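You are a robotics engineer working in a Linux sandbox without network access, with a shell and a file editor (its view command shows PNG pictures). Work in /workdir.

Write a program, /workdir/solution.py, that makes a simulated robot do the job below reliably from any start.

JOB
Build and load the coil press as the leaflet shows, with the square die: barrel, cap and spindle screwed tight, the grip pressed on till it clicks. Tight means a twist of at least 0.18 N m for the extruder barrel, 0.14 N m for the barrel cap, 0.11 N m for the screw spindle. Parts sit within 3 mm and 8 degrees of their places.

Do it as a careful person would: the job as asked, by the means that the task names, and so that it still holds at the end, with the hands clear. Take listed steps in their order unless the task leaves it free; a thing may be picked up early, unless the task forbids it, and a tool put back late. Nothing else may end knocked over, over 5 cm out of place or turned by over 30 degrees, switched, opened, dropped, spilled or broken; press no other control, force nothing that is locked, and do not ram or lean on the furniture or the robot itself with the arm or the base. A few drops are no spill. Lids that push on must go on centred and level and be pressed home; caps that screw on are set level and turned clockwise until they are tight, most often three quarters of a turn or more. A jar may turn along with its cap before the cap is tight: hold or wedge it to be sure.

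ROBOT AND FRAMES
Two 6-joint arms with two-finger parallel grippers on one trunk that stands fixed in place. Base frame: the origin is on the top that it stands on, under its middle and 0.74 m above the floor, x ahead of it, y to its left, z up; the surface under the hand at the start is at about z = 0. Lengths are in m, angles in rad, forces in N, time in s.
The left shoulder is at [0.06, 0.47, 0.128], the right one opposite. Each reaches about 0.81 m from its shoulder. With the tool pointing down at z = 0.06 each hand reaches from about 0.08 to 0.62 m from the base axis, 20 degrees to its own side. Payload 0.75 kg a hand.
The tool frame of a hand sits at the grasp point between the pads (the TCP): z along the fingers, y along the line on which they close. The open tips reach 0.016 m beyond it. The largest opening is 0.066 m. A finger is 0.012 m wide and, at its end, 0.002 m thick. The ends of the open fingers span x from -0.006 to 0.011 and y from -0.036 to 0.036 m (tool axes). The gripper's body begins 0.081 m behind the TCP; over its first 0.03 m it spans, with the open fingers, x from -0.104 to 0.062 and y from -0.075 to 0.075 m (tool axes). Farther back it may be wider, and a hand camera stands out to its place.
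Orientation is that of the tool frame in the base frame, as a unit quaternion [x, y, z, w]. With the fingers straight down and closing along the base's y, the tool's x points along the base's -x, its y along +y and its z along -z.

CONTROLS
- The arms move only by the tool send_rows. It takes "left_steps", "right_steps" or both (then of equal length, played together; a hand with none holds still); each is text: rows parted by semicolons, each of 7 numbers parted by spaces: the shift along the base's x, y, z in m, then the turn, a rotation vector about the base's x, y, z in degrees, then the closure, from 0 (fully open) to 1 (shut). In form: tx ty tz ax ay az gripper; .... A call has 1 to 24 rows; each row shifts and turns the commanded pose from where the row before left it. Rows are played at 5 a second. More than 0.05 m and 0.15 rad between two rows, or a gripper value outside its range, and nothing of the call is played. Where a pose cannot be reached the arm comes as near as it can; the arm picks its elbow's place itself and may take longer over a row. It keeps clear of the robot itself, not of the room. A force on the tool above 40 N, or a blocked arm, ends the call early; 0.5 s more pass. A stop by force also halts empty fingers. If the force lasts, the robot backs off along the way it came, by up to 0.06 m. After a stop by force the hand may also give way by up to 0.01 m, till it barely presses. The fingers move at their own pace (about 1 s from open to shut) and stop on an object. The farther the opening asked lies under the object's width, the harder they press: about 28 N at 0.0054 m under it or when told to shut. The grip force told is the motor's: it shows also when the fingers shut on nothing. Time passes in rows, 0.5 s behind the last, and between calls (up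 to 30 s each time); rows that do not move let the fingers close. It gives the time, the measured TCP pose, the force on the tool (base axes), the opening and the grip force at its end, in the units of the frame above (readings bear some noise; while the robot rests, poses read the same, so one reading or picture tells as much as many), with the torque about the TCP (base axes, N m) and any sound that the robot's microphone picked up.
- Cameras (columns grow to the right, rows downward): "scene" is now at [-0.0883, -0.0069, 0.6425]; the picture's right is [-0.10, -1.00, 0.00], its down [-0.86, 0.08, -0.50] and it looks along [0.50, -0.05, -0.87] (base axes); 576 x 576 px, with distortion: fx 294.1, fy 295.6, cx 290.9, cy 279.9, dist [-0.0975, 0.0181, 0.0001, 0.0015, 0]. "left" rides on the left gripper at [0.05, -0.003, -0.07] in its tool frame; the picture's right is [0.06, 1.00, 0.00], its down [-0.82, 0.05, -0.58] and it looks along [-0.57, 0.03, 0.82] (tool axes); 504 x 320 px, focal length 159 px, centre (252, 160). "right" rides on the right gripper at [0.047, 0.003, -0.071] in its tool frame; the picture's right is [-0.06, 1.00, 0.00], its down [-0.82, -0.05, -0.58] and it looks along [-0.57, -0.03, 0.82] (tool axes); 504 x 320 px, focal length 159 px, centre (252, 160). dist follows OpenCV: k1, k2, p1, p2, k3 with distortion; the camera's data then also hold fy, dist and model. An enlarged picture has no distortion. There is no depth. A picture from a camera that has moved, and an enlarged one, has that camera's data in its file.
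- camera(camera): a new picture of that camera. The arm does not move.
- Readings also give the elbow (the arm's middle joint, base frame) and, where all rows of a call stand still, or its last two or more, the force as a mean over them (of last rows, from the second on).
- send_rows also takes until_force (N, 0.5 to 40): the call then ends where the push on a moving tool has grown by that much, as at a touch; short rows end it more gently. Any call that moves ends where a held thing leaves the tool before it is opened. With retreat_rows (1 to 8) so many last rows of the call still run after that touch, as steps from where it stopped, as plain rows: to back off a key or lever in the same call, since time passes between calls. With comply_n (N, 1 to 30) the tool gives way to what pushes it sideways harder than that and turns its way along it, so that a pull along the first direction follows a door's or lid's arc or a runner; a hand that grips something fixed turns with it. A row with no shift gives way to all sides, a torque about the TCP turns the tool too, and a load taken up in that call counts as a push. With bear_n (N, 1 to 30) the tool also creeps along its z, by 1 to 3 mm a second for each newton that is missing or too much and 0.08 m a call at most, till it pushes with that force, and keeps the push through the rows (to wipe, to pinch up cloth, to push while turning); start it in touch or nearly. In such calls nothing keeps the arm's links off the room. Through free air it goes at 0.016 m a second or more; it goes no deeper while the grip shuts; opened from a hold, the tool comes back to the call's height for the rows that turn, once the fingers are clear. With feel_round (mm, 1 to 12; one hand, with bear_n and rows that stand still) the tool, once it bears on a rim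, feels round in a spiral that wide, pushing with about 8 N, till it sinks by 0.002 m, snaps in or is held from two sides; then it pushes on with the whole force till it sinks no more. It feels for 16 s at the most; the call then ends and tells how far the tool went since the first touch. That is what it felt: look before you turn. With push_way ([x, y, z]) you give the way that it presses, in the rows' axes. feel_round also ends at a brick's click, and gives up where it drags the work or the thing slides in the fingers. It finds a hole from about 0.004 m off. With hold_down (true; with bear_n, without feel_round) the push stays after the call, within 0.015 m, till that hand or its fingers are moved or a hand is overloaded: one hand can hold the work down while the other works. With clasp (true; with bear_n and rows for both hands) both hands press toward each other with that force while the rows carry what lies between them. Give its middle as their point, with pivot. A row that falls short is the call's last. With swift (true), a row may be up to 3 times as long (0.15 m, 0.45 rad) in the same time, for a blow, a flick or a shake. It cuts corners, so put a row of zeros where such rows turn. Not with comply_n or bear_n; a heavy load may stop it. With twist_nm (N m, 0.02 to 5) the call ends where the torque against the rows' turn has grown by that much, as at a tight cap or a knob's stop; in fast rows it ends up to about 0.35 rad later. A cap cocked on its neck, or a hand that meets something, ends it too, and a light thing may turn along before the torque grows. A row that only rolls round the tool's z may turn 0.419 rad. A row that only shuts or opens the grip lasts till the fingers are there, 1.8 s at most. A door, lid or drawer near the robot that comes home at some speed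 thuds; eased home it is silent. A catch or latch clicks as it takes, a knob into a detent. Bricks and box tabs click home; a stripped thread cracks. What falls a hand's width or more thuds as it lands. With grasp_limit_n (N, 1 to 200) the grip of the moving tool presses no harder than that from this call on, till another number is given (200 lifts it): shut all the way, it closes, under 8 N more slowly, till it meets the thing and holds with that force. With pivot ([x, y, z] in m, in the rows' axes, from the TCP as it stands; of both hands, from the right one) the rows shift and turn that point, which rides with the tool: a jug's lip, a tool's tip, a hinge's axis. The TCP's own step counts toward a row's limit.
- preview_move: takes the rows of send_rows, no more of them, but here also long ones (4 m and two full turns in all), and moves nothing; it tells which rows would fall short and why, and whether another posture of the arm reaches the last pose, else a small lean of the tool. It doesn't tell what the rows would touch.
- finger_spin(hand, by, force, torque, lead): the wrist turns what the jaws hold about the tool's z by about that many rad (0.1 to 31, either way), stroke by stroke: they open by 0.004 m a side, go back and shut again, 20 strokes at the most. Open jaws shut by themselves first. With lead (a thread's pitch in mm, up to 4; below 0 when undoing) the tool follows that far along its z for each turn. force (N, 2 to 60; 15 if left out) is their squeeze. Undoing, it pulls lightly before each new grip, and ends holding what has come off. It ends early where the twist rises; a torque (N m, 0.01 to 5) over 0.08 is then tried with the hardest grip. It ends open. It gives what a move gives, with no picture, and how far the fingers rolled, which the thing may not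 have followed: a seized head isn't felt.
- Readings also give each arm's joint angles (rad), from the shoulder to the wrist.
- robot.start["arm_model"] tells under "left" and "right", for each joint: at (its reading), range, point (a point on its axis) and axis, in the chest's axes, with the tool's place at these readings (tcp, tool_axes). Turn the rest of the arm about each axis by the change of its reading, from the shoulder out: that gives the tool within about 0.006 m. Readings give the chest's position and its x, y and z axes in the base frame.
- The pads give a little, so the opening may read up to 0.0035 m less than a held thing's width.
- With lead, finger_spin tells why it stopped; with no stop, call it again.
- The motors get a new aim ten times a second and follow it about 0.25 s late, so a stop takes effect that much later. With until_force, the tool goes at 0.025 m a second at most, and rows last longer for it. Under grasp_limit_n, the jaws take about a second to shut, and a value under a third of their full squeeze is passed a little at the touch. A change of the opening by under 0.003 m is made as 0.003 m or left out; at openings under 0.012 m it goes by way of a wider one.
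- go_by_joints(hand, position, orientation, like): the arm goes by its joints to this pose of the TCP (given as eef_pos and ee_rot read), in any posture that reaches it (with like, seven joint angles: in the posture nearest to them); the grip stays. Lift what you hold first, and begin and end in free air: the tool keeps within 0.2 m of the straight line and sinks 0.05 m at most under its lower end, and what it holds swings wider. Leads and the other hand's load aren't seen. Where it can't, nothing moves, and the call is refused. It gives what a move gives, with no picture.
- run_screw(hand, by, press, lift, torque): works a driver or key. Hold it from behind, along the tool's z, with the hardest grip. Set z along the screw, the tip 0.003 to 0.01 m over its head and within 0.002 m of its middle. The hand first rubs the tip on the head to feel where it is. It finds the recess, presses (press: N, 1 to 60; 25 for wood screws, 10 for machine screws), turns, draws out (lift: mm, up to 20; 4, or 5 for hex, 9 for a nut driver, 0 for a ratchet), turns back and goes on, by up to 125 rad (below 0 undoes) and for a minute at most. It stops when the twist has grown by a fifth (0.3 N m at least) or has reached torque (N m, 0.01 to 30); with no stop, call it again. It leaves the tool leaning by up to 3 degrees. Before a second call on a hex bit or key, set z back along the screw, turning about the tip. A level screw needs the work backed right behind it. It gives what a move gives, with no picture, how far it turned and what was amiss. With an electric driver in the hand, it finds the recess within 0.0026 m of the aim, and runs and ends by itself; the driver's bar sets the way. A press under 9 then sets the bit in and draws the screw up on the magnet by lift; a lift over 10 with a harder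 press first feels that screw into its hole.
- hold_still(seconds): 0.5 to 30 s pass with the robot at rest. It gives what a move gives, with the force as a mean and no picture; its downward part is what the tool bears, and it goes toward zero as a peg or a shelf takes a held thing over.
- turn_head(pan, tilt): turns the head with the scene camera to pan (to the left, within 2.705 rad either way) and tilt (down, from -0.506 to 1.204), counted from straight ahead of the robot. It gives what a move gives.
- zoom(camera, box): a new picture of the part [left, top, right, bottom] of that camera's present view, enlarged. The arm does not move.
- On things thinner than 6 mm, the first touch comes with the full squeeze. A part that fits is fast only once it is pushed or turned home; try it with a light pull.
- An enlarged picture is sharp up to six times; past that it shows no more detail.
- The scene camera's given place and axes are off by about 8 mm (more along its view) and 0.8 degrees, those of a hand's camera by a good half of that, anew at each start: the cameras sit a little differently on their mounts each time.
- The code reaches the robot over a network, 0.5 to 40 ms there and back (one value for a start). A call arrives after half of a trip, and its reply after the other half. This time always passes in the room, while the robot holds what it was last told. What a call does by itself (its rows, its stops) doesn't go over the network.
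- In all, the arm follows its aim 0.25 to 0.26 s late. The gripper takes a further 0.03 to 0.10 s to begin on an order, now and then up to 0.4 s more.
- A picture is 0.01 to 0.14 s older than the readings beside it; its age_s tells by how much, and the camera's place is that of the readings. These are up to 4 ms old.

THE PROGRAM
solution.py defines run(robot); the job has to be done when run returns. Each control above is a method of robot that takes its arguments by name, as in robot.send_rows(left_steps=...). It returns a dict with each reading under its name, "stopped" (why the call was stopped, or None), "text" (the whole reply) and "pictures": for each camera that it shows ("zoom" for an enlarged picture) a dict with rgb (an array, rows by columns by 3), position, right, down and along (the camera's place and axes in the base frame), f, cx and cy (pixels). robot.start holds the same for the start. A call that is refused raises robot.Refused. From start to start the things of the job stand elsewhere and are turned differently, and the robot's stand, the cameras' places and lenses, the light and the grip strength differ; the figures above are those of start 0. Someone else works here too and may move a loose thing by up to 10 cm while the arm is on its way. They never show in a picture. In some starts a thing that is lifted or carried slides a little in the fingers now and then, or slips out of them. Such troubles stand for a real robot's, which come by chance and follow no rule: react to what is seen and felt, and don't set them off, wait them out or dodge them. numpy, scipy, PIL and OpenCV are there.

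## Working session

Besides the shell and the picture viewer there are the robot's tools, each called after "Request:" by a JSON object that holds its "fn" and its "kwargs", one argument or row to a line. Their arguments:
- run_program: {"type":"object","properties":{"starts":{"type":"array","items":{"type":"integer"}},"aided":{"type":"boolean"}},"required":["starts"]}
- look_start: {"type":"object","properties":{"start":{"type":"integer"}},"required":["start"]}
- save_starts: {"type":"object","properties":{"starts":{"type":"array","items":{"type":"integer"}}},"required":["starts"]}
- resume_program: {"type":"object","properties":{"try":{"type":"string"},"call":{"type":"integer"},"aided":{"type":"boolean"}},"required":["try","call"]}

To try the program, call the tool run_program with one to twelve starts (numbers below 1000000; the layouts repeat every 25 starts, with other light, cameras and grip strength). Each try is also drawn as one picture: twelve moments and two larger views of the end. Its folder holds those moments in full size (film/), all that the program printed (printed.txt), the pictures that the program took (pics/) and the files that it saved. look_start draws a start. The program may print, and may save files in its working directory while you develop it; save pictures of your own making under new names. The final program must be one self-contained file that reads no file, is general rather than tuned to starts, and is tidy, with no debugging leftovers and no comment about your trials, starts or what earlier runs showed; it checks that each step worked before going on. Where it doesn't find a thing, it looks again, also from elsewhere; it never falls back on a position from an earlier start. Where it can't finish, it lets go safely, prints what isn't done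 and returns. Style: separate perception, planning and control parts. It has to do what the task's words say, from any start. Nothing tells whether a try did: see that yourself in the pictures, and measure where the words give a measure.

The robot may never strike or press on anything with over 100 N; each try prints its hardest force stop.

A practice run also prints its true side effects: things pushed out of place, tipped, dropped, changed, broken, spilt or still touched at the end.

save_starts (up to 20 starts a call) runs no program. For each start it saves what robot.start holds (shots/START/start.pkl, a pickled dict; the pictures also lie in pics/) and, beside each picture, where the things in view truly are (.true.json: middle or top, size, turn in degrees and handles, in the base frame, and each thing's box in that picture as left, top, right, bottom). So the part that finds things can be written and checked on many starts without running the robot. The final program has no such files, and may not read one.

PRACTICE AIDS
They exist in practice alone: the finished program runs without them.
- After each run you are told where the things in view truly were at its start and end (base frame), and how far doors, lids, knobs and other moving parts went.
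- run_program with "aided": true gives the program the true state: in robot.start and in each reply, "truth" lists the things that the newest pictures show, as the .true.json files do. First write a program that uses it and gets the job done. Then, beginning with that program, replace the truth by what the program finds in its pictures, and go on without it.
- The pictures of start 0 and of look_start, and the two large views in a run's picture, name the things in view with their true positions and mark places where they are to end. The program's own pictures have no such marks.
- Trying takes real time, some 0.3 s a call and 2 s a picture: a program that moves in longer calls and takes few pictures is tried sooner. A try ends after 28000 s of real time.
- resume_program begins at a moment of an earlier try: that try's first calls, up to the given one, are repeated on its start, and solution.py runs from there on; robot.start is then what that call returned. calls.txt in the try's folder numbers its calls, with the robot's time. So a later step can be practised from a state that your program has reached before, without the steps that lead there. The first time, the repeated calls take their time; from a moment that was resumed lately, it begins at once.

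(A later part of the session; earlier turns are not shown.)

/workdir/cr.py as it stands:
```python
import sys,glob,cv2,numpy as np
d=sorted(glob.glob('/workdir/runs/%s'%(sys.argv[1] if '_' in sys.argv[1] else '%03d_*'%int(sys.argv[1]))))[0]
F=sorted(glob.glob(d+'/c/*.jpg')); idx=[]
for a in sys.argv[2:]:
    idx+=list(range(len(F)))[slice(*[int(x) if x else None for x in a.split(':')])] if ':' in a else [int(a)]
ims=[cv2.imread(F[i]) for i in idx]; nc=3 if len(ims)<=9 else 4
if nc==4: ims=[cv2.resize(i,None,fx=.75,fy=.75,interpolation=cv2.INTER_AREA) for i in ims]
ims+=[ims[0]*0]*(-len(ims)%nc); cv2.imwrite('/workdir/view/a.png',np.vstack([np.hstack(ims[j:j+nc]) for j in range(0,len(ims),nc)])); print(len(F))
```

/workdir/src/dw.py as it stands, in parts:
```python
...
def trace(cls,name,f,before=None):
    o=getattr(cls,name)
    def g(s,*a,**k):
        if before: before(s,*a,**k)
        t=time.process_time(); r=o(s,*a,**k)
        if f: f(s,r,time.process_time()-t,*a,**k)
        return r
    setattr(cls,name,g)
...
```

Request:
{"fn": "run_program", "kwargs": {
  "starts": [0,3],
  "aided": true
}}

```text
start 0: the program ran to its end; ended at 2126 s after 990 calls; force stops 0; side effects: none; picture: runs/047_start0/film.png
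truly, at the start (base frame, m): extruder stand middle [0.53, -0.075, 0.046], turned 90.0 degrees; sealing ring middle [0.49, -0.345, 0.023], turned 90.0 degrees; square die middle [0.58, -0.295, 0.023], turned 90.0 degrees; terracotta clay plug middle [0.366, 0.052, 0.018], turned -136.0 degrees; white clay plug middle [0.351, 0.12, 0.016], turned 93.0 degrees; extruder piston middle [0.573, 0.119, 0.022], turned -99.0 degrees; extruder barrel middle [0.436, -0.255, 0.037], turned -52.0 degrees; barrel cap middle [0.395, -0.042, 0.023], turned 157.0 degrees; screw spindle middle [0.446, 0.288, 0.012], turned 10.0 degrees; black hand grip middle [0.549, 0.27, 0.021], turned 152.0 degrees; coil press leaflet middle [0.207, -0.02, 0.133], turned 91.0 degrees; coil press ware board middle [0.51, -0.075, 0.02], turned 90.0 degrees; strap die middle [0.58, -0.225, 0.023], turned 90.0 degrees; teal t-shirt middle [0.382, 0.415, 0.035], its own corners (two of the hem, then the upper outer ends) [[0.462, 0.409, 0.002], [0.383, 0.389, 0.001], [0.364, 0.513, 0.001], [0.442, 0.342, 0.003]], the middle of its top edge [0.289, 0.467, 0.002], 18% lying open; round die middle [0.58, -0.365, 0.023], turned 90.0 degrees; blue towel middle [0.323, -0.541, 0.019], its own corners [[0.266, -0.623, 0.001], [0.216, -0.476, 0.002], [0.312, -0.466, 0.029], [0.437, -0.581, 0.001]], 25% lying open
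truly, at the end (base frame, m): extruder stand middle [0.53, -0.075, 0.046], turned 83.0 degrees; sealing ring middle [0.531, -0.076, 0.064], turned 60.0 degrees; terracotta clay plug middle [0.53, -0.075, 0.098], turned 104.0 degrees; white clay plug middle [0.53, -0.074, 0.122], turned 49.0 degrees; extruder piston middle [0.531, -0.074, 0.144], turned 104.0 degrees; extruder barrel middle [0.53, -0.075, 0.114], turned -82.0 degrees; barrel cap middle [0.53, -0.075, 0.161], turned -66.0 degrees; screw spindle middle [0.446, 0.288, 0.012], turned 10.0 degrees; black hand grip middle [0.55, 0.272, 0.02], turned 152.0 degrees; blue towel middle [0.323, -0.541, 0.019], its own corners [[0.266, -0.623, 0.001], [0.216, -0.476, 0.002], [0.312, -0.466, 0.029], [0.437, -0.581, 0.001]], 25% lying open; teal t-shirt middle [0.382, 0.415, 0.035], its own corners (two of the hem, then the upper outer ends) [[0.462, 0.409, 0.002], [0.383, 0.389, 0.001], [0.364, 0.513, 0.001], [0.442, 0.342, 0.003]], the middle of its top edge [0.289, 0.467, 0.002], 18% lying open; folded teal t-shirt middle [0.545, 0.668, 0.031], turned 91.0 degrees; folded teal t-shirt middle [0.537, 0.663, 0.01], turned 89.0 degrees; round die middle [0.581, -0.365, 0.023], turned 90.0 degrees
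#96 The sealing ring is in place.
#123 The square die stayed on the rim.
#140 The square die is in place.
#351 The extruder barrel stopped turning under a twist of 0.22 N m.
#353 The extruder barrel is in place.
#386 The terracotta clay plug is in place.
#419 The white clay plug stayed on the rim.
#431 The white clay plug stayed on the rim.
#460 The white clay plug is in place.
#483 Trouble: the extruder piston sat awry in the fingers.
#521 The extruder piston is in place.
#756 The barrel cap stopped turning under a twist of 0.30 N m.
#758 The barrel cap is in place.
#766 Trouble: the screw spindle is not where it was seen.
#781 Trouble: no hand can take the screw spindle as it lies.
#795 Trouble: no hand can take the screw spindle as it lies.
#809 Trouble: no hand can take the screw spindle as it lies.
#823 Trouble: no hand can take the screw spindle as it lies.
#837 Trouble: no hand can take the screw spindle as it lies.
#888 Trouble: the screw spindle is not where it was seen.
#929 Trouble: the screw spindle is not where it was seen.
#966 Trouble: no hand can take the screw spindle as it lies.
#988 Trouble: no hand can take the screw spindle as it lies.
#988 Stopped: the screw spindle could not be built in. Not built in: screw spindle, black hand grip.

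start 3: the program ran to its end; ended at 531 s after 221 calls; force stops 0; side effects: none; picture: runs/047_start3/film.png
truly, at the start (base frame, m): extruder stand middle [0.531, -0.074, 0.046], turned 88.0 degrees; sealing ring middle [0.482, -0.342, 0.023], turned 88.0 degrees; square die middle [0.574, -0.295, 0.023], turned 88.0 degrees; terracotta clay plug middle [0.598, 0.073, 0.024], turned -154.0 degrees; white clay plug middle [0.43, 0.003, 0.024], turned 11.0 degrees; extruder piston middle [0.424, 0.062, 0.022], turned 95.0 degrees; extruder barrel middle [0.374, -0.285, 0.033], turned 148.0 degrees; barrel cap middle [0.499, 0.068, 0.023], turned 78.0 degrees; screw spindle middle [0.59, 0.272, 0.017], turned 106.0 degrees; black hand grip middle [0.529, 0.195, 0.022], turned -36.0 degrees; coil press leaflet middle [0.231, -0.064, 0.133], turned 88.0 degrees; strap die middle [0.576, -0.225, 0.023], turned 88.0 degrees; coil press ware board middle [0.511, -0.073, 0.02], turned 88.0 degrees; round die middle [0.571, -0.365, 0.023], turned 88.0 degrees; blue towel middle [0.322, -0.541, 0.019], its own corners [[0.266, -0.623, 0.001], [0.216, -0.476, 0.002], [0.312, -0.466, 0.029], [0.437, -0.581, 0.001]], 25% lying open; teal t-shirt middle [0.382, 0.415, 0.035], its own corners (two of the hem, then the upper outer ends) [[0.462, 0.409, 0.002], [0.383, 0.389, 0.001], [0.364, 0.513, 0.001], [0.442, 0.341, 0.003]], the middle of its top edge [0.289, 0.467, 0.002], 18% lying open
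truly, at the end (base frame, m): extruder stand middle [0.531, -0.073, 0.046], turned 88.0 degrees; sealing ring middle [0.531, -0.073, 0.065], turned 146.0 degrees; square die middle [0.532, -0.073, 0.082], turned 86.0 degrees; terracotta clay plug middle [0.598, 0.073, 0.024], turned -154.0 degrees; white clay plug middle [0.431, 0.003, 0.024], turned 11.0 degrees; extruder piston middle [0.424, 0.062, 0.022], turned 95.0 degrees; extruder barrel middle [0.341, -0.353, 0.03], turned 58.0 degrees; barrel cap middle [0.499, 0.068, 0.023], turned 78.0 degrees; screw spindle middle [0.59, 0.273, 0.017], turned 75.0 degrees; black hand grip middle [0.529, 0.195, 0.022], turned -36.0 degrees; blue towel middle [0.322, -0.541, 0.019], its own corners [[0.266, -0.623, 0.001], [0.216, -0.476, 0.002], [0.312, -0.466, 0.029], [0.437, -0.581, 0.001]], 25% lying open; teal t-shirt middle [0.382, 0.415, 0.035], its own corners (two of the hem, then the upper outer ends) [[0.462, 0.409, 0.002], [0.383, 0.389, 0.001], [0.364, 0.513, 0.001], [0.442, 0.341, 0.003]], the middle of its top edge [0.289, 0.467, 0.002], 18% lying open; folded teal t-shirt middle [0.546, 0.668, 0.031], turned 91.0 degrees; folded teal t-shirt middle [0.537, 0.663, 0.01], turned 89.0 degrees; round die middle [0.571, -0.365, 0.023], turned 88.0 degrees
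#98 The sealing ring is in place.
#134 The square die is in place.
#141 Trouble: the extruder barrel does not lie as it was seen.
#147 Trouble: the extruder barrel does not lie as it was seen.
#154 Trouble: the extruder barrel does not lie as it was seen.
#162 Trouble: the extruder barrel does not lie as it was seen.
#172 Trouble: the extruder barrel does not lie as it was seen.
#182 Trouble: the extruder barrel does not lie as it was seen.
#192 Trouble: the extruder barrel does not lie as it was seen.
#201 Trouble: the extruder barrel does not lie as it was seen.
#209 Trouble: the extruder barrel does not lie as it was seen.
#219 Trouble: the extruder barrel does not lie as it was seen.
#219 Stopped: the extruder barrel could not be built in. Not built in: extruder barrel, terracotta clay plug, white clay plug, extruder piston, barrel cap, screw spindle, black hand grip.
```

```bash
cd /workdir; tail -n1 runs/047_*/trace.txt
```

```text
==> runs/047_start0/trace.txt <==
#990 t2126 end wall 1608 cpu 433 {'turn_head': array([1.  , 0.49, 0.  ]), 'camera': array([1.  , 0.95, 0.  ]), 'send_rows': array([ 785.  , 1075.97, 6058.  ]), 'zoom': array([203.  , 100.86,   0.  ])}

==> runs/047_start3/trace.txt <==
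#221 t532 end wall 304 cpu 65 {'turn_head': array([1.  , 0.56, 0.  ]), 'camera': array([1., 1., 0.]), 'send_rows': array([ 159.  ,  208.12, 1882.  ]), 'zoom': array([60.  , 30.66,  0.  ])}
```

```bash
cd /workdir && cat > tr.sh <<'EOF'
#!/bin/bash
# tr.sh RUNPREFIX from to [grep -v pattern]
d=$(ls -d /workdir/runs/$1* | head -1)
awk -F'[# ]' -v a=$2 -v b=$3 '$2>=a && $2<=b' $d/trace.txt | grep -v -E "${4:-zzzz}" | sed -E 's/ t[0-9]+ / /; s/ [0-9.]+s mid-stand/ m/; s/TRUE mid-stand/T/; s/-0\.00/0/g; s/0\.00/0/g; s/1\.00/1/g' | cut -c1-175
EOF
chmod +x tr.sh; ./tr.sh 047_start0 72 200 ' held |checkpoint|delivery'
```

```text
#74  c17 r stand [534.6 -77.2 8.6](0 0 1) e0.79 c1 s0.76 d [-1.3 -0.3 -0.7] 0.3s
#76  c18 r sealing ring [534.1 -77.4 96.9](0 0 1) e0.90 c1 s0.65 d [-0.1 -0.1 0.0] m [-0.7 -0.3 90.8] T [-1.0 -1.0 90.0] y69 t0
#76 LEAD r sealing ring lean 33 stretch 0.86 [0.0 0.0]
#77     foot [-1.1 1.1 74.0] aim [-1.6 1.9 76.0] tilt 0.20 F [1 2 5]
#78     foot [-1.3 1.1 73.7] aim [-1.6 1.9 74.1] tilt 0.20 F [1 1 5]
#79     foot [-2.1 1.9 73.7] aim [-1.6 1.9 74.0] tilt 0.20 F [-5 -6  2]
#80     foot [-1.5 1.4 73.8] aim [-1.6 1.9 74.0] tilt 0.20 F [ 0 -2  4]
#81     foot [-1.9 1.9 73.6] aim [-1.6 1.9 74.0] tilt 0.20 F [ 0 -2  3]
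#82     foot [-2.0 1.9 73.3] aim [-1.6 1.9 73.8] tilt 0.20 F [-1 -2  4]
#83     foot [-1.2 2.4 73.8] aim [-1.5 2.0 73.5] tilt 0.20 F [-1 -2  4]
#84     foot [-2.5 2.1 72.5] aim [-1.5 2.0 73.4] tilt 0.20 F [ -8 -10  -1]
#85     foot [-1.8 1.8 72.9] aim [-1.7 1.8 76.0] tilt 0.21 F [13 13 -1]
#86     foot [-1.9 1.7 73.1] aim [-1.7 1.9 75.9] tilt 0.21 F [ 6  5 -4]
#87     foot [-1.8 4.3 72.1] aim [-1.6 1.9 67.5] tilt 0.20 F [-1  0  2]
#88     foot [0.1 2.1 70.1] aim [1.6 -1.9 66.0] tilt 0.20 F [3 4 5]
#89     foot [-0.5 1.9 68.4] aim [1.2 -1.3 64.0] tilt 0.11 F [-3 -2  3]
#89 led in [-0.5 1.9 68.4] tilt 0.11 F [-3. -2.  3.] op 5.2
#90  c19 r sealing ring [534.4 -75.1 77.1](-0.07 0.07 0.99) e0.90 c1 s0.65 d [0.0 0.0 0.1] m [-0.7 2.1 70.9] T [-1.0 2.0 71.0] y69 t6
#90   on press [1.9 0.5 68.5](0.07 0.07 0.99) yaw -110
#96  c20 r sealing ring [536.3 -76.0 60.0](-0.01 -0.01 1) e0.81 c1 s0.64 d [1.4 1.0 1.5] m [1.4 1.0 53.9] T [1.0 -1.0 53.0] y69 t0
#96   on press [1.0 -1.5 51.5](-0.01 0.01 1) yaw 0
#96 >> The sealing ring is in place.
#96 ===== square die wall 147
#100  c21 r square die [584.3 -297.8 15.2](-0.01 0 1) e0.80 c1 s0.81 d [3.4 -2.4 -3.8] m [49.4 -220.7 11.1] T [50.0 -220.0 11.0] y90 t0
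#100 PICK r square die cost 0.6 lean 32 tool [ 0.38  0.37 -0.85] -> [534.8 -77.1 76.6](0 0 1)
#103  c22 r square die [584.4 -298.9 16.0](0 0 1) e0.81 c1 s0.81 d [0.1 -1.1 0.8] m [49.5 -221.8 11.9] T [50.0 -220.0 11.0] y90 t0
#106 shut 200 op 35.9 F 28
#108  c23 r square die [584.2 -300.6 51.8](0.02 0.01 1) e0.81 c1 s0.75 d [0.8 -1.2 0.4] m [49.5 -223.5 47.8] T [50.0 -222.0 46.0] y90 t1
#110  c24 r stand [535.6 -76.9 9.0](0 0 1) e0.79 c1 s0.62 d [0.8 0.3 0.4] 0.4s
#112  c25 r square die [534.4 -77.4 92.2](0.01 0 1) e0.81 c1 s0.75 d [-0.0 -0.0 -0.0] m [-1.3 -0.6 87.7] T [-1.0 0.0 88.0] y89 t0
#112 LEAD r square die lean 32 stretch 0.87 [0.0 0.0]
#113     foot [-1.5 -1.1 75.0] aim [-1.8 -1.8 76.0] tilt 0.15 F [-18 -17  -5]
#114     foot [-1.4 -1.0 75.9] aim [-1.7 -1.7 75.6] tilt 0.16 F [-19 -17  -4]
#115     foot [-1.2 -1.0 75.7] aim [-1.7 -1.7 75.7] tilt 0.16 F [-19 -17  -5]
#116     foot [-1.2 -0.9 75.7] aim [-1.7 -1.7 75.7] tilt 0.16 F [-14 -11  -1]
#117     foot [-1.9 -2.0 75.2] aim [-1.7 -1.7 75.7] tilt 0.17 F [-14 -12  -2]
#118     foot [-2.1 -2.0 75.1] aim [-1.7 -1.7 75.8] tilt 0.17 F [-15 -14  -4]
#119     foot [-2.0 -1.9 75.2] aim [-1.7 -1.7 75.8] tilt 0.17 F [-14 -13  -3]
#120     foot [-2.6 -1.5 67.3] aim [-1.8 -1.8 67.5] tilt 0.15 F [19 18  4]
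#121     foot [0.1 -0.2 67.3] aim [1.8 1.8 66.0] tilt 0.15 F [-19 -18  -2]
#122     foot [0.1 -0.6 66.4] aim [0.7 0.7 60.0] tilt 0 F [10  9  6]
#122 led in [0.1 -0.6 66.4] tilt 0 F [10.  9.  6.] op 35.9
#123  c26 r square die [536.1 -77.0 75.3](-0.05 -0.05 1) e0.71 c1 s0.65 d [0.1 0.1 -0.0] m [0.2 -0.5 70.8] T [1.0 0.0 71.0] y90 t5
#123   on press [-0.3 -0.4 66.3](-0.05 0.05 1) yaw -89
#123 >> The square die stayed on the rim.
#125  c27 r square die [533.9 -79.1 89.6](-0.04 -0.04 1) e0.75 c1 s0.69 d [-0.1 -0.0 0.0] m [-2.0 -2.6 85.1] T [-1.0 -2.0 85.0] y90 t3
#127  c28 r stand [534.8 -76.7 8.5](0 0 1) e0.75 c1 s0.56 d [-0.8 0.1 -0.5] 0.4s
#129  c29 r square die [536.5 -76.7 94.8](0 0 1) e0.77 c1 s0.70 d [0.1 0.0 -0.1] m [1.4 -0.2 90.8] T [1.0 0.0 90.0] y90 t0
#129 LEAD r square die lean 28 stretch 0.89 [2.0 0.0]
#130     foot [-0.4 -0.4 76.1] aim [-0.4 -0.4 76.0] tilt 0.15 F [-22 -18  -6]
#131     foot [-0.8 -0.6 67.8] aim [-0.4 -0.4 67.5] tilt 0.15 F [3 2 7]
#132     foot [0.5 0.4 68.1] aim [3.2 3.2 66.0] tilt 0.16 F [-29 -26  -2]
#133     foot [0.8 0.7 66.4] aim [2.1 2.1 60.0] tilt 0 F [9 8 8]
#133 led in [0.8 0.7 66.4] tilt 0 F [9. 8. 8.] op 35.9
#134  c30 r square die [535.6 -76.1 74.9](0 0 1) e0.72 c1 s0.59 d [-0.2 -0.2 -0.1] m [0.5 0.5 70.9] T [0.0 1.0 71.0] y90 t0
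#134   on press [0.5 -0.5 66.4](0 0 1) yaw -90
#140  c31 r square die [535.5 -74.9 74.7](0.01 -0.01 1) e0.67 c1 s0.65 d [0.4 1.6 1.3] m [0.4 1.6 70.8] T [0.0 1.0 70.0] y90 t0
#140   on press [1.7 -0.4 66.3](-0.01 -0.01 1) yaw 2
#140 >> The square die is in place.
#140 ===== extruder barrel wall 194
#144  c32 r ruder barrel [435.1 -200.4 39.2](0.54 -0.84 -0.09) e0.76 c0.98 s0.77 d [17.5 16.7 4.3] m [-74.4 -163.7 26.4] T [-73.0 -164.0 25.0] y30 t95
#144 PICK r extruder barrel cost 1.8 lean 56 tool [-0.34  0.53 -0.77] -> [535.1 -76.6 76.5](0 0 1)
#147  c33 r ruder barrel [437.1 -200.0 39.2](0.53 -0.84 -0.09) e0.76 c1 s0.79 d [1.6 0.2 0.0] m [-72.8 -163.5 26.4] T [-73.0 -164.0 25.0] y30 t95
#150 shut 200 op 41.4 F 28
#152  c34 r ruder barrel [439.1 -202.6 76.6](0.53 -0.84 -0.08) e0.77 c1 s0.61 d [-1.1 -0.7 -0.0] m [-70.8 -166.1 64.3] T [-70.0 -167.0 63.0] y31 t94
#155  c35 r stand [536.7 -78.1 8.7](0 0 1) e0.81 c1 s0.44 d [1.7 -1.5 0.2] 0.3s
#157  c36 r ruder barrel [537.0 -78.1 95.5](0 0 1) e0.80 c1 s0.62 d [-0.2 -0.1 0.0] m [0.3 0.1 134.4] T [1.0 1.0 135.0] y179 t0
#157 LEAD r extruder barrel lean 56 stretch 0.78 [0.0 0.0]
#158     foot [-2.0 -3.9 68.0] aim [-1.3 -2.1 76.0] tilt 0.13 F [15 12 -7]
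#159     foot [-1.6 -2.4 74.0] aim [-1.4 -2.2 75.9] tilt 0.14 F [11  8 -7]
#160     foot [-1.9 -2.2 74.8] aim [-1.4 -2.2 75.9] tilt 0.15 F [10  9 -8]
#161     foot [-1.8 -2.3 75.3] aim [-1.4 -2.2 75.9] tilt 0.15 F [  7   6 -10]
#162     foot [-1.0 -2.9 74.2] aim [-1.3 -2.1 67.5] tilt 0.15 F [ 1 -1  2]
#163     foot [2.0 2.3 76.7] aim [1.3 2.1 66.0] tilt 0.16 F [-12  -9   2]
#164     foot [2.8 2.7 74.7] aim [0.5 0.8 58.0] tilt 0.03 F [-13  -9   4]
#165     foot [-1.7 0.8 64.7] aim [0.0 -0.0 58.0] tilt 0.01 F [-11 -15  -2]
#165 led in [-1.7 0.8 64.7] tilt 0.01 F [-11. -15.  -2.] op 41.4
#166  c37 r ruder barrel [533.7 -77.2 73.0](0.01 0 1) e0.82 c1 s0.65 d [-0.2 -0.0 -0.3] m [-2.3 0.7 111.9] T [1.0 -1.0 114.0] y122 t0
#166   on press [0.8 3.1 64.4](0 -0.01 1) yaw -89
#173  c38 r ruder barrel [535.7 -74.2 72.5](0 -0.01 1) e0.66 c1 s0.62 d [-1.1 3.4 9.4] m [-1.1 3.4 111.4] T [0.0 0.0 110.0] y122 t0
#173   on press [3.9 1.1 63.9](-0.01 0 1) yaw 0
#177  c39 r ruder barrel [536.6 -78.5 71.4](0 0.01 1) e0.80 c1 s0.77 d [-0.2 0.2 -1.1] m [-0.2 0.2 110.3] T [0.0 0.0 110.0] y122 t0
#177   on press [-0.5 0.2 62.8](0.01 0 1) yaw -90
#183 stroke 86 deg N20 Mz 0.09 0.16 0.32 op 41.1 F18
#198 stroke 86 deg N20 Mz 0.20 0.24 0.29 op 40.3 F16
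```

```bash
cd /workdir && ./tr.sh 047_start0 200 352 ' held |checkpoint|delivery| c[0-9]+ ' | cut -c1-70 | paste - - | column -t -s$'\t'; ./tr.sh 047_start0 353 460 ' held |checkpoint|delivery'
```

```text
#353 >> The extruder barrel is in place.
#353 ===== terracotta clay plug wall 450
#356  c45 r ta clay plug [379.6 50.1 2.2](-0.50 0.02 0.87) e0.81 c0.45 s0.50 d [-0.4 -1.5 0.5] m [-163.4 128.2 3.9] T [-165.0 127.0 5.0] y-137 t30
#356 PICK r terracotta clay plug cost 1.5 lean 48 tool [-0.1   0.53 -0.84] -> [536.9 -77.8 158.7](0 0 1)
#359  c46 r ta clay plug [379.5 51.2 2.5](-0.50 0.02 0.86) e0.81 c1 s0.82 d [-0.1 1.0 0.2] m [-163.5 129.2 4.2] T [-165.0 127.0 5.0] y-137 t30
#366 shut 4 op 31.4 F 4
#368  c47 r ta clay plug [377.2 50.4 33.7](-0.52 0.03 0.86) e0.79 c1 s0.67 d [0.7 2.3 0.0] m [-165.9 128.6 35.3] T [-167.0 127.0 37.0] y-133 t31
#371  c48 r stand [532.6 -75.4 7.6](0.01 0 1) e0.72 c1 s0.68 d [-4.2 2.4 -1.1] 0.5s
#373  c49 r ta clay plug [534.4 -76.9 183.6](-0.01 -0.01 1) e0.78 c1 s0.66 d [-0.1 -0.1 -0.1] m [0.9 -1.7 188.0] T [-1.0 -1.0 187.0] y110 t1
#373 LEAD r terracotta clay plug lean 50 stretch 0.83 [0.0 0.0]
#374     foot [-4.7 1.3 156.8] aim [-2.3 -0.9 158.0] tilt 0.20 F [-16 -16  -6]
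#375     foot [-1.6 -1.7 158.2] aim [-2.4 -0.9 157.9] tilt 0.20 F [-10 -11  -3]
#376     foot [-2.6 -0.7 157.4] aim [-2.3 -0.9 158.1] tilt 0.20 F [-5 -3  1]
#377     foot [-1.7 -2.3 148.6] aim [-2.3 -0.9 149.5] tilt 0.20 F [5 4 6]
#378     foot [2.2 -0.1 147.9] aim [2.3 0.9 148.0] tilt 0.21 F [-14 -13  -1]
#379     foot [2.3 -0.5 141.9] aim [0.9 0.4 143.0] tilt 0.01 F [14 14  2]
#379 led in [2.3 -0.5 141.9] tilt 0.01 F [14. 14.  2.] op 31.4
#380  c50 r ta clay plug [533.6 -76.9 149.8](0.09 0.04 1) e0.72 c1 s0.52 d [-1.1 -0.8 0.3] m [1.3 -1.2 154.2] T [0.0 0.0 154.0] y111 t5
#380   on press [-1.7 -0.2 142.2](0.04 -0.09 1) yaw -23
#386  c51 r ta clay plug [534.7 -76.3 82.1](0 0.03 1) e0.72 c1 s0.70 d [1.3 -0.7 0.5] m [1.3 -0.7 86.5] T [-1.0 0.0 86.0] y111 t0
#386   on press [-1.1 -1.4 74.5](0.03 0 1) yaw -0
#386 >> The terracotta clay plug is in place.
#386 ===== white clay plug wall 491
#392  c52 l te clay plug [343.5 117.0 13.7](1 0.04 -0.03) e0.78 c0.92 s0.74 d [-3.3 -1.7 1.1] m [-177.9 192.7 5.7] T [-180.0 195.0 4.0] y93 t90
#392 PICK l white clay plug cost 1.3 lean 90 tool [-0.03 -0.   -1.  ] -> [533.3 -75.3 157.6](0 0 1)
#395  c53 l te clay plug [343.7 116.9 12.5](1 0.04 0) e0.69 c1 s0.69 d [0.2 -0.0 -0.8] m [-177.7 192.7 4.9] T [-180.0 195.0 4.0] y93 t90
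#398 shut 4 op 31.1 F 3
#400  c54 l te clay plug [343.6 118.0 52.6](1 0.03 -0.01) e0.69 c1 s0.59 d [0.2 0.8 -0.6] m [-177.7 193.6 45.0] T [-180.0 195.0 44.0] y92 t90
#403  c55 l stand [536.2 -76.0 5.4](0.01 -0.01 1) e0.76 c1 s0.28 d [3.3 -1.1 -2.1] 2.1s
#405  c56 l te clay plug [538.3 -78.1 170.5](0.01 0 1) e0.73 c1 s0.64 d [0.1 -0.3 0.0] m [0.1 -0.8 177.1] T [1.0 -2.0 172.0] y56 t178
#405 LEAD l white clay plug lean 90 stretch 0.87 [0.0 0.0]
#406     foot [-1.2 1.7 150.3] aim [-1.0 2.3 158.0] tilt 0.20 F [ 1  1 -8]
#407     foot [-1.4 1.7 156.6] aim [-1.0 2.3 157.8] tilt 0.20 F [-1  2 -7]
#408     foot [-1.6 1.8 157.3] aim [-1.0 2.2 158.0] tilt 0.20 F [-1  3 -8]
#409     foot [0.1 2.2 160.6] aim [-1.0 2.3 158.0] tilt 0.20 F [ 3 -2 -7]
#410     foot [-1.0 1.8 161.2] aim [-1.0 2.4 158.4] tilt 0.20 F [ 9 -8 -6]
#411     foot [-1.5 2.2 159.9] aim [-1.1 2.5 158.7] tilt 0.20 F [ 16 -15  -5]
#412     foot [0.1 3.0 158.9] aim [-1.1 2.6 159.1] tilt 0.21 F [ 13 -11  -5]
#413     foot [-1.2 1.8 160.9] aim [-1.1 2.5 158.8] tilt 0.20 F [ 14 -13  -4]
#414     foot [-1.6 2.4 158.2] aim [-1.1 2.5 158.8] tilt 0.20 F [ 18 -15  -6]
#415     foot [-2.0 2.5 157.7] aim [-1.1 2.5 158.6] tilt 0.21 F [ 4 -2 -6]
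#416     foot [-2.9 1.2 160.1] aim [-1.0 2.3 149.5] tilt 0.19 F [ 4 -5  4]
#417     foot [1.2 -1.5 161.0] aim [1.0 -2.3 148.0] tilt 0.18 F [-8  8  2]
#418     foot [0.0 -2.1 155.5] aim [0.4 -0.9 143.0] tilt 0.02 F [ 4 -4  5]
#418 led in [0.0 -2.1 155.5] tilt 0.02 F [ 4. -4.  5.] op 31.1
#419  c57 l te clay plug [538.8 -81.1 162.8](0.02 -0.01 1) e0.46 c1 s0.46 d [0.9 -2.0 1.9] m [0.7 -3.9 169.4] T [1.0 -3.0 162.0] y56 t180
#419   on press [-3.8 -0.5 157.4](-0.01 -0.02 1) yaw -157
#419 >> The white clay plug stayed on the rim.
#421  c58 l te clay plug [539.3 -81.2 189.0](-0.02 0.01 1) e0.70 c1 s0.63 d [0.0 0.1 -0.1] m [0.7 -3.7 195.5] T [2.0 -5.0 190.0] y56 t180
#423  c59 l stand [541.2 -83.4 1.9](0 0 1) e0.61 c1 s0.27 d [2.8 -6.2 -3.6] 1.5s
#425  c60 l te clay plug [540.5 -82.9 181.5](-0.01 0.01 1) e0.68 c1 s0.61 d [-0.0 -0.0 0.0] m [-0.4 0.9 191.6] T [3.0 -7.0 183.0] y56 t180
#425 LEAD l white clay plug lean 90 stretch 0.88 [2.0 0.0]
#426     foot [-0.2 -0.7 160.4] aim [-0.2 0.5 158.0] tilt 0.19 F [-7  7  3]
#427     foot [-0.5 0.1 157.7] aim [-0.1 0.2 157.5] tilt 0.20 F [-6  9  3]
#428     foot [-0.9 0.3 156.3] aim [-0.2 0.5 149.5] tilt 0.20 F [ 4 -4  8]
#429     foot [1.3 -2.9 155.5] aim [1.8 -4.1 148.0] tilt 0.20 F [-14  14   6]
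#430     foot [1.3 -2.3 154.8] aim [1.2 -2.8 143.0] tilt 0.01 F [ 4 -4  9]
#430 led in [1.3 -2.3 154.8] tilt 0.01 F [ 4. -4.  9.] op 31.1
#431  c61 l te clay plug [541.7 -84.8 160.6](0.01 0.01 1) e0.46 c1 s0.46 d [-0.4 1.0 4.0] m [1.0 -1.1 170.8] T [5.0 -9.0 163.0] y56 t168
#431   on press [-1.2 -0.8 158.8](0.01 -0.01 1) yaw -157
#431 >> The white clay plug stayed on the rim.
#433  c62 l te clay plug [543.3 -86.9 175.6](-0.02 0.09 1) e0.44 c1 s0.42 d [0.6 -0.6 6.3] m [2.2 -2.2 185.7] T [5.0 -9.0 175.0] y57 t169
#434  c63 l te clay plug [543.3 -86.7 174.6](-0.08 0.18 0.98) e0.67 c1 s0.58 d [-0.8 2.2 5.4] m [1.4 -0.9 184.5] T [5.0 -9.0 176.0] y57 t169
#436  c64 l stand [537.2 -76.4 10.4](0 0 1) e0.60 c1 s0.27 d [-3.7 7.2 8.5] 1.3s
#438  c65 l te clay plug [539.1 -78.1 172.0](0.02 -0.01 1) e0.77 c1 s0.66 d [-0.1 0.0 -0.1] m [2.2 -1.3 173.6] T [2.0 -2.0 174.0] y57 t178
#438 LEAD l white clay plug lean 78 stretch 0.89 [-2.0 0.0]
#439     foot [-2.1 6.4 155.9] aim [-1.8 4.1 158.0] tilt 0.20 F [-14  11  -4]
#440     foot [-2.5 4.2 160.4] aim [-1.8 4.2 157.9] tilt 0.20 F [-14  14  -2]
#441     foot [-2.1 4.1 161.6] aim [-1.8 4.1 158.0] tilt 0.19 F [-16  15  -3]
#442     foot [-2.2 4.0 161.6] aim [-1.8 4.2 158.0] tilt 0.19 F [-18  15  -1]
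#443     foot [-2.3 3.7 161.5] aim [-1.9 4.2 158.0] tilt 0.19 F [-8  7  1]
#444     foot [-2.0 3.7 156.0] aim [-1.8 4.1 158.1] tilt 0.20 F [-18  14  -1]
#445     foot [-2.3 3.7 156.2] aim [-1.7 3.9 157.2] tilt 0.21 F [-17  14  -3]
#446     foot [-1.6 3.3 159.3] aim [-1.7 3.9 157.4] tilt 0.21 F [-20  16  -2]
#447     foot [-1.1 3.7 158.7] aim [-1.7 4.0 158.1] tilt 0.21 F [-13  10  -1]
#448     foot [-0.4 4.5 157.8] aim [-1.7 4.0 157.8] tilt 0.22 F [-4  4  0]
#449     foot [-2.0 3.0 151.3] aim [-1.8 4.1 149.5] tilt 0.20 F [ 4 -4  6]
#450     foot [0.4 -0.5 149.4] aim [0.2 -0.5 148.0] tilt 0.19 F [-20  18   1]
#451     foot [0.1 -0.4 148.3] aim [-0.4 0.9 143.0] tilt 0.01 F [ 14 -15  -1]
#451 led in [0.1 -0.4 148.3] tilt 0.01 F [ 14. -15.  -1.] op 31.1
#452  c66 l te clay plug [536.4 -75.8 158.9](0 -0.03 1) e0.67 c1 s0.57 d [-0.6 1.1 0.2] m [-0.6 0.8 160.5] T [0.0 0.0 160.0] y57 t175
#452   on press [1.1 0.7 148.5](-0.03 0 1) yaw -157
#460  c67 r te clay plug [532.9 -73.8 106.9](0.02 -0.02 1) e0.84 c1 s0.82 d [-4.0 2.8 -1.4] m [-4.0 2.8 108.6] T [-1.0 0.0 110.0] y56 t180
#460   on press [3.0 4.2 96.6](-0.02 -0.02 1) yaw -0
#460 >> The white clay plug is in place.
#460 ===== extruder piston wall 592bash: column: command not found
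```

```bash
cd /workdir && python cr.py 047_start0 48 50 51 55 57 59 64 66 67
```

```text
107
```

View /workdir/view/a.png

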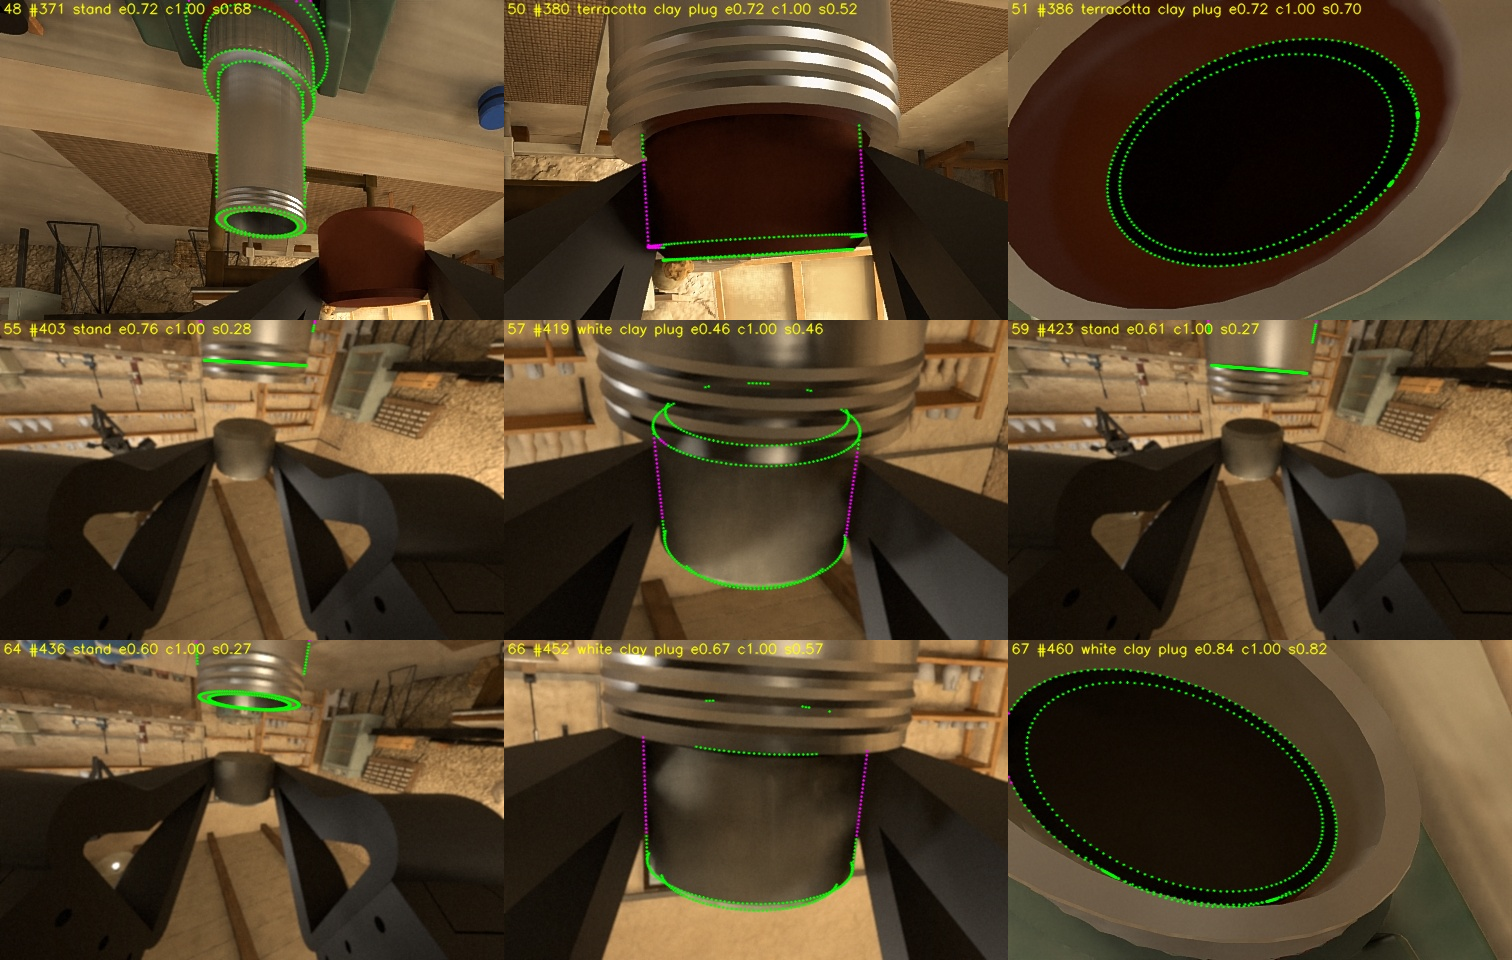

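```bash
cd /workdir && (./tr.sh 047_start0 176 352; ./tr.sh 047_start0 560 758) | grep -E 'stroke|on press|>>' | sed -E 's/stroke //; s/ op .*F/ F/; s/ yaw.*//; s/ +on press/ P/' | cut -c1-48 | paste - - - ; ./tr.sh 047_start0 461 560 ' held |checkpoint|delivery|foot'
```

```text
#177 P [-0.5 0.2 62.8](0.01 0 1)	#183 86 deg N20 Mz 0.09 0.16 0.32 F18	#198 86 deg N20 Mz 0.20 0.24 0.29 F16
#211 86 deg N20 Mz 0.20 0.21 0.28 F16	#212 P [-0.4 -0.0 60.4](0.01 0 1)	#227 86 deg N20 Mz 0.20 0.24 0.35 F17
#234 86 deg N20 Mz 0.17 0.22 0.36 F17	#249 86 deg N20 Mz 0.20 0.21 0.29 F16	#250 P [-0.5 0.0 58.3](0.01 0 1)
#257 86 deg N20 Mz 0.27 0.14 0.20 F17	#272 86 deg N20 Mz 0.22 0.21 0.32 F17	#287 86 deg N20 Mz 0.19 0.16 0.34 F16
#288 P [-0.1 -0.1 56.0](0.01 0 1)	#295 86 deg N20 Mz 0.23 0.18 0.21 F16	#310 86 deg N20 Mz 0.39 0.47 0.48 F16
#317 86 deg N20 Mz 0.31 0.34 0.56 F17	#318 P [-0.2 -0.0 55.1](0.01 0 1)	#328 86 deg N20 Mz 0.49 0.44 0.64 F17
#335 86 deg N20 Mz 0.33 0.54 0.58 F16	#350 86 deg N20 Mz 0.52 0.33 0.61 F18	#351 P [-0.6 -0.1 55.1](0.01 0 1)
#351 >> The extruder barrel stopped turning unde	#564 69 deg N18 Mz 0.17 0.18 0.28 F17	#579 69 deg N18 Mz 0.18 0.14 0.29 F17
#594 69 deg N18 Mz 0.16 0.20 0.35 F16	#595 P [-0.2 0.4 142.5](0.01 0 1)	#603 69 deg N18 Mz 0.16 0.16 0.27 F16
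#611 69 deg N18 Mz 0.13 0.19 0.34 F17	#626 69 deg N18 Mz 0.15 0.16 0.27 F15	#627 P [-0.4 0.3 140.5](0.01 0 1)
#637 69 deg N18 Mz 0.16 0.16 0.27 F16	#652 69 deg N18 Mz 0.17 0.19 0.29 F17	#659 69 deg N18 Mz 0.14 0.19 0.23 F17
#660 P [-0.0 0.0 139.1](0.01 0 1)	#667 69 deg N18 Mz 0.14 0.12 0.29 F16	#682 69 deg N18 Mz 0.13 0.18 0.27 F17
#697 69 deg N18 Mz 0.19 0.38 0.50 F15	#698 P [-0.1 0.2 137.4](0 0 1)	#705 69 deg N18 Mz 0.20 0.38 0.64 F15
#720 69 deg N18 Mz 0.18 0.41 0.54 F16	#728 69 deg N18 Mz 0.36 0.42 0.72 F16	#729 P [0.8 0.6 137.2](0.01 0 1)
#738 69 deg N22 Mz 0.51 0.47 1.02 F25	#748 69 deg N22 Mz 0.42 0.51 0.91 F25	#755 69 deg N22 Mz 0.53 0.67 0.94 F25
#756 P [-0.3 0.1 137.1](0 0 1)	#756 >> The barrel cap stopped turning under a t	#758 >> The barrel cap is in place.
#466  c68 l ruder piston [578.2 118.1 8.5](0 0 1) e0.74 c1 s0.71 d [-0.4 1.2 -2.8] m [41.1 194.9 8.1] T [43.0 194.0 10.0] y-99 t0
#466 PICK l extruder piston cost 2.6 lean 56 tool [ 0.83 -0.   -0.56] -> [537.1 -76.9 160.4](0 0 1)
#470  c69 l ruder piston [579.0 118.8 8.5](0 0 1) e0.82 c1 s0.82 d [0.8 0.8 -0.0] m [41.9 195.7 8.1] T [43.0 194.0 10.0] y-99 t0
#473 shut 200 op 30.3 F 28
#475  c70 l ruder piston [578.3 118.6 39.2](-0.01 0 1) e0.72 c1 s0.65 d [0.2 0.4 -0.1] m [41.1 195.5 38.8] T [41.0 194.0 41.0] y-99 t0
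#475   ferry left 0.3 s cost 1.6
#475 LAY l extruder piston [404.0 42.4 12.0](0 0 1)
#479  c71 l ruder piston [406.3 43.7 61.2](0 -0.01 1) e0.71 c1 s0.65 d [0.0 0.2 -0.3] m [-130.8 120.5 60.8] T [-130.0 121.0 61.0] y159 t1
#483 >> Trouble: the extruder piston sat awry in the fingers.
#489  c72 r ruder piston [402.5 43.0 8.5](0.01 0.01 1) e0.83 c1 s0.84 d [-0.6 0.6 -1.4] m [-134.5 120.0 8.1] T [-133.0 120.0 10.0] y160 t0
#489 PICK r extruder piston cost 0.8 lean 40 tool [ 0.    0.64 -0.77] -> [537.1 -76.9 160.4](0 0 1)
#492  c73 r ruder piston [404.9 41.7 8.1](0 0.01 1) e0.76 c1 s0.76 d [2.4 -1.3 -0.4] m [-132.2 118.7 7.8] T [-133.0 120.0 10.0] y160 t0
#495 shut 200 op 30.7 F 28
#497  c74 r ruder piston [405.3 41.4 39.5](0.01 0.02 1) e0.76 c1 s0.68 d [0.7 -0.0 -0.4] m [-131.7 118.5 39.1] T [-133.0 119.0 42.0] y161 t1
#499  c75 r stand [535.7 -76.8 9.6](0 0 1) e0.75 c1 s0.75 d [-1.2 0.1 -0.7] 0.5s
#501  c76 r ruder piston [536.4 -75.7 180.2](0 0 1) e0.76 c1 s0.67 d [-0.1 -0.0 0.0] m [0.2 0.7 180.6] T [1.0 1.0 181.0] y110 t0
#501 LEAD r extruder piston lean 41 stretch 0.87 [0.0 0.0]
#514 led in [0.2 0.6 142.1] tilt 0.01 F [12. 12.  6.] op 30.7
#515  c77 r ruder piston [535.8 -76.3 151.7](0.03 0.04 1) e0.76 c1 s0.65 d [-0.2 -0.3 -0.0] m [-0.0 0.4 152.1] T [1.0 1.0 153.0] y110 t3
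#515   on press [0.0 0.4 142.1](0.04 -0.03 1) yaw -140
#521  c78 r ruder piston [533.8 -75.0 132.3](0.08 0.01 1) e0.77 c1 s0.78 d [-1.6 1.5 0.7] m [-1.6 1.5 132.7] T [-1.0 1.0 132.0] y111 t0
#521   on press [1.4 2.4 122.7](0.01 -0.08 1) yaw 0
#521 >> The extruder piston is in place.
#521 ===== barrel cap wall 670
#524  c79 r barrel cap [401.0 -43.0 7.6](0.01 0.01 1) e0.84 c1 s0.85 d [0.2 0.0 -1.2] m [-135.1 33.4 9.0] T [-135.0 33.0 11.0] y157 t0
#524 PICK r barrel cap cost 1.3 lean 48 tool [-0.19  0.72 -0.67] -> [536.2 -76.4 159.6](0 0 1)
#527  c80 r barrel cap [402.9 -44.4 7.9](0 0.01 1) e0.88 c1 s0.88 d [1.8 -1.4 0.3] m [-133.3 32.1 9.3] T [-135.0 33.0 11.0] y157 t0
#530 shut 200 op 52.2 F 28
#532  c81 r barrel cap [402.3 -45.6 36.8](0.01 0.02 1) e0.89 c1 s0.79 d [-0.5 0.0 -0.1] m [-133.8 31.0 38.2] T [-136.0 31.0 40.0] y157 t1
#534  c82 r stand [537.2 -77.3 10.1](0 0 1) e0.77 c1 s0.71 d [1.2 -0.8 0.4] 0.5s
#536  c83 r barrel cap [537.5 -77.5 175.3](0.01 0 1) e0.92 c1 s0.81 d [-0.1 -0.0 -0.0] m [-0.1 -0.5 176.3] T [1.0 0.0 177.0] y126 t1
#536 LEAD r barrel cap lean 48 stretch 0.88 [0.0 0.0]
#546 led in [-4.4 1.0 143.6] tilt 0 F [-11. -15.  -7.] op 51.1
#547  c84 r barrel cap [534.6 -75.6 153.4](0.01 0 1) e0.81 c1 s0.70 d [1.2 0.3 -0.2] m [-3.1 1.4 154.3] T [0.0 0.0 156.0] y62 t0
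#547   on press [1.4 3.2 143.3](0 -0.01 1) yaw -179
#553  c85 r barrel cap [535.9 -74.0 155.0](0.01 -0.01 1) e0.79 c1 s0.81 d [-1.8 2.9 7.0] m [-1.8 2.9 156.0] T [0.0 0.0 156.0] y62 t0
#553   on press [3.0 1.8 145.0](-0.01 -0.01 1) yaw -0
#557  c86 r barrel cap [536.9 -77.1 154.2](0 0.01 1) e0.87 c1 s0.88 d [-0.9 -0.1 -0.8] m [-0.9 -0.1 155.2] T [0.0 0.0 156.0] y62 t0
#557   on press [-0.1 0.9 144.2](0.01 0 1) yaw -90
```

```bash
cd /workdir && ./tr.sh 047_start0 758 796 ' held |checkpoint|foot|place (ware|leaf|extr|barr|seal|str|terr|squ|whi|rou)'; ./tr.sh 047_start3 134 163 ' held |checkpoint|foot'; python cr.py 047_start3 31:37; mv view/a.png view/b.png; python cr.py 047_start0 88:94; python -c "
import cv2,numpy as np
cv2.imwrite('view/a.png',np.vstack([cv2.imread('view/a.png'),cv2.imread('view/b.png')]))"
```

```text
#758 >> The barrel cap is in place.
#758 ===== screw spindle wall 949
#758   delivery l cost inf 0.0s
#758   delivery r cost 1.8 0.1s
#764  c93 r crew spindle [-62.2 -284.8 -19.8](0 -0.98 0.20) e0.24 c1 s0.25 d [1.2 -15.1 -26.3] m [-598.4 -245.9 -22.1] T [-84.0 363.0 0.0] y10 t81
#766  c94 r crew spindle [-54.2 -304.6 -4.6](-0.46 -0.83 0.32) e0.16 c1 s0.19 d [-8.6 -29.1 -6.5] m [-608.3 -259.8 -2.2] T [-84.0 363.0 0.0] y10 t81
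#766 >> Trouble: the screw spindle is not where it was seen.
#766 SEARCH screw spindle
#777   place stand [536.3 -77.1 10.1](0 0 1) yaw 90
#777   place wooden block [442.4 204.1 9.3](0 0 1) yaw -0
#777   place black hand grip [551.2 260.9 15.3](0 0.41 0.91) yaw 0
#777   place screw spindle [482.0 265.3 6.5](-0.85 0.49 0.18) yaw 43
#777 survey 13.1s
#777   delivery l cost inf 0.0s
#777   delivery r cost inf 0.0s
#781  c95 l crew spindle [485.8 264.8 0.9](-0.86 0.52 0.05) e0.63 c0.99 s0.60 d [3.7 0.4 -10.7] m [-83.8 362.1 -7.3] T [-84.0 363.0 0.0] y10 t81
#781   delivery l cost inf 0.0s
#781   ferry left 3.8 s cost inf
#781 >> Trouble: no hand can take the screw spindle as it lies.
#781 SEARCH screw spindle
#789   place stand [536.3 -77.1 10.1](0 0 1) yaw 90
#789   place wooden block [442.4 204.1 9.3](0 0 1) yaw -0
#789   place black hand grip [564.0 269.0 2.8](-0.01 0.38 0.93) yaw 0
#789   place screw spindle [-64.2 -314.8 13.0](0.03 1 0.03) yaw -1
#789 survey 19.0s
#792   delivery l cost inf 0.0s
#792   delivery r cost inf 0.0s
#795  c96 l crew spindle [489.4 264.8 -15.2](-0.87 0.49 -0.02) e0.57 c1 s0.57 d [2.6 0.1 -20.6] m [-80.8 361.1 -26.2] T [-84.0 363.0 0.0] y10 t81
#795   delivery l cost inf 0.0s
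#795   ferry left 3.7 s cost inf
#795 >> Trouble: no hand can take the screw spindle as it lies.
#795 SEARCH screw spindle
#134  c27 r square die [521.5 -64.5 77.6](0.01 -0.01 1) e0.66 c1 s0.65 d [0.6 1.9 0.2] m [0.6 1.9 69.7] T [1.0 0.0 70.0] y86 t0
#134   on press [2.0 -0.5 65.2](-0.01 -0.01 1) yaw 2
#134 >> The square die is in place.
#134 ===== extruder barrel wall 185
#134   delivery l cost inf 0.0s
#134   delivery r cost 1.7 0.2s
#138  c28 r ruder barrel [337.5 -299.1 42.9](0.02 1 -0.03) e0.47 c1 s0.52 d [-16.6 20.5 8.4] m [-182.6 -185.2 29.3] T [-190.0 -280.0 18.0] y58 t86
#138   delivery r cost 2.1 0.2s
#138 PICK r extruder barrel cost 2.1 lean 56 tool [-0.22 -0.58 -0.79] -> [520.8 -66.4 80.4](0 0 1)
#141  c29 r ruder barrel [346.3 -289.7 41.4](0.01 1 0) e0.41 c1 s0.50 d [8.5 9.4 -0.5] m [-174.1 -175.8 28.8] T [-190.0 -280.0 18.0] y58 t86
#141 >> Trouble: the extruder barrel does not lie as it was seen.
#141   delivery l cost inf 0.0s
#141   delivery r cost 2.1 0.2s
#144  c30 r ruder barrel [334.6 -288.3 49.9](0.02 1 -0.01) e0.45 c1 s0.55 d [-2.9 10.8 7.6] m [-185.5 -174.4 36.9] T [-190.0 -280.0 18.0] y58 t86
#144   delivery r cost 2.1 0.4s
#144 PICK r extruder barrel cost 2.1 lean 56 tool [-0.22 -0.57 -0.79] -> [520.8 -66.4 80.4](0 0 1)
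#147  c31 r ruder barrel [344.6 -288.3 46.3](0.01 1 -0.04) e0.44 c1 s0.49 d [9.9 -0.0 -4.7] m [-175.6 -174.4 32.2] T [-190.0 -280.0 18.0] y58 t86
#147 >> Trouble: the extruder barrel does not lie as it was seen.
#147   delivery l cost inf 0.0s
#147   delivery r cost 2.1 0.1s
#150  c32 r ruder barrel [335.2 -188.1 53.1](-0.01 -1 -0.02) e0.44 c1 s0.56 d [-0.7 5.2 2.6] m [-186.2 -169.2 39.5] T [-190.0 -280.0 18.0] y58 t86
#150   delivery r cost 1.7 0.1s
#150 PICK r extruder barrel cost 1.7 lean 40 tool [-0.16  0.78 -0.6 ] -> [520.8 -66.4 80.4](0 0 1)
#154  c33 r ruder barrel [346.1 -179.1 54.0](-0.01 -1 -0.03) e0.33 c1 s0.34 d [10.8 9.0 0.8] m [-175.4 -160.2 40.3] T [-190.0 -280.0 18.0] y58 t86
#154 >> Trouble: the extruder barrel does not lie as it was seen.
#154   delivery l cost inf 0.0s
#154   delivery r cost 1.7 0.2s
#158  c34 r ruder barrel [335.7 -178.8 41.7](-0.01 -1 0.01) e0.42 c1 s0.54 d [0.6 9.4 -9.8] m [-185.7 -159.8 29.7] T [-190.0 -280.0 18.0] y58 t86
#158   delivery r cost 2.2 0.2s
#158 PICK r extruder barrel cost 2.2 lean 56 tool [-0.21  0.55 -0.81] -> [520.8 -66.4 80.4](0 0 1)
#162  c35 r ruder barrel [342.8 -182.1 38.8](0.01 -1 0.05) e0.37 c1 s0.41 d [8.1 -3.3 -0.9] m [-177.6 -163.1 28.9] T [-190.0 -280.0 18.0] y58 t86
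#162 >> Trouble: the extruder barrel does not lie as it was seen.
#162   delivery l cost inf 0.0s
#162   delivery r cost 2.2 0.1s
48
107
```

```bash
cd /workdir && python cr.py 047_start3 28:34; mv view/a.png view/b.png; python cr.py 047_start0 93 95 96 97 98 105; python -c "
import cv2,numpy as np
cv2.imwrite('view/a.png',np.vstack([cv2.imread('view/a.png'),cv2.imread('view/b.png')]))"; ls runs/047_start0/*.jpg
```

```text
48
107
runs/047_start0/survey18.jpg
runs/047_start0/survey777.jpg
runs/047_start0/survey789.jpg
runs/047_start0/survey803.jpg
runs/047_start0/survey817.jpg
runs/047_start0/survey831.jpg
runs/047_start0/survey845.jpg
runs/047_start0/survey899.jpg
runs/047_start0/survey937.jpg
runs/047_start0/survey974.jpg
```

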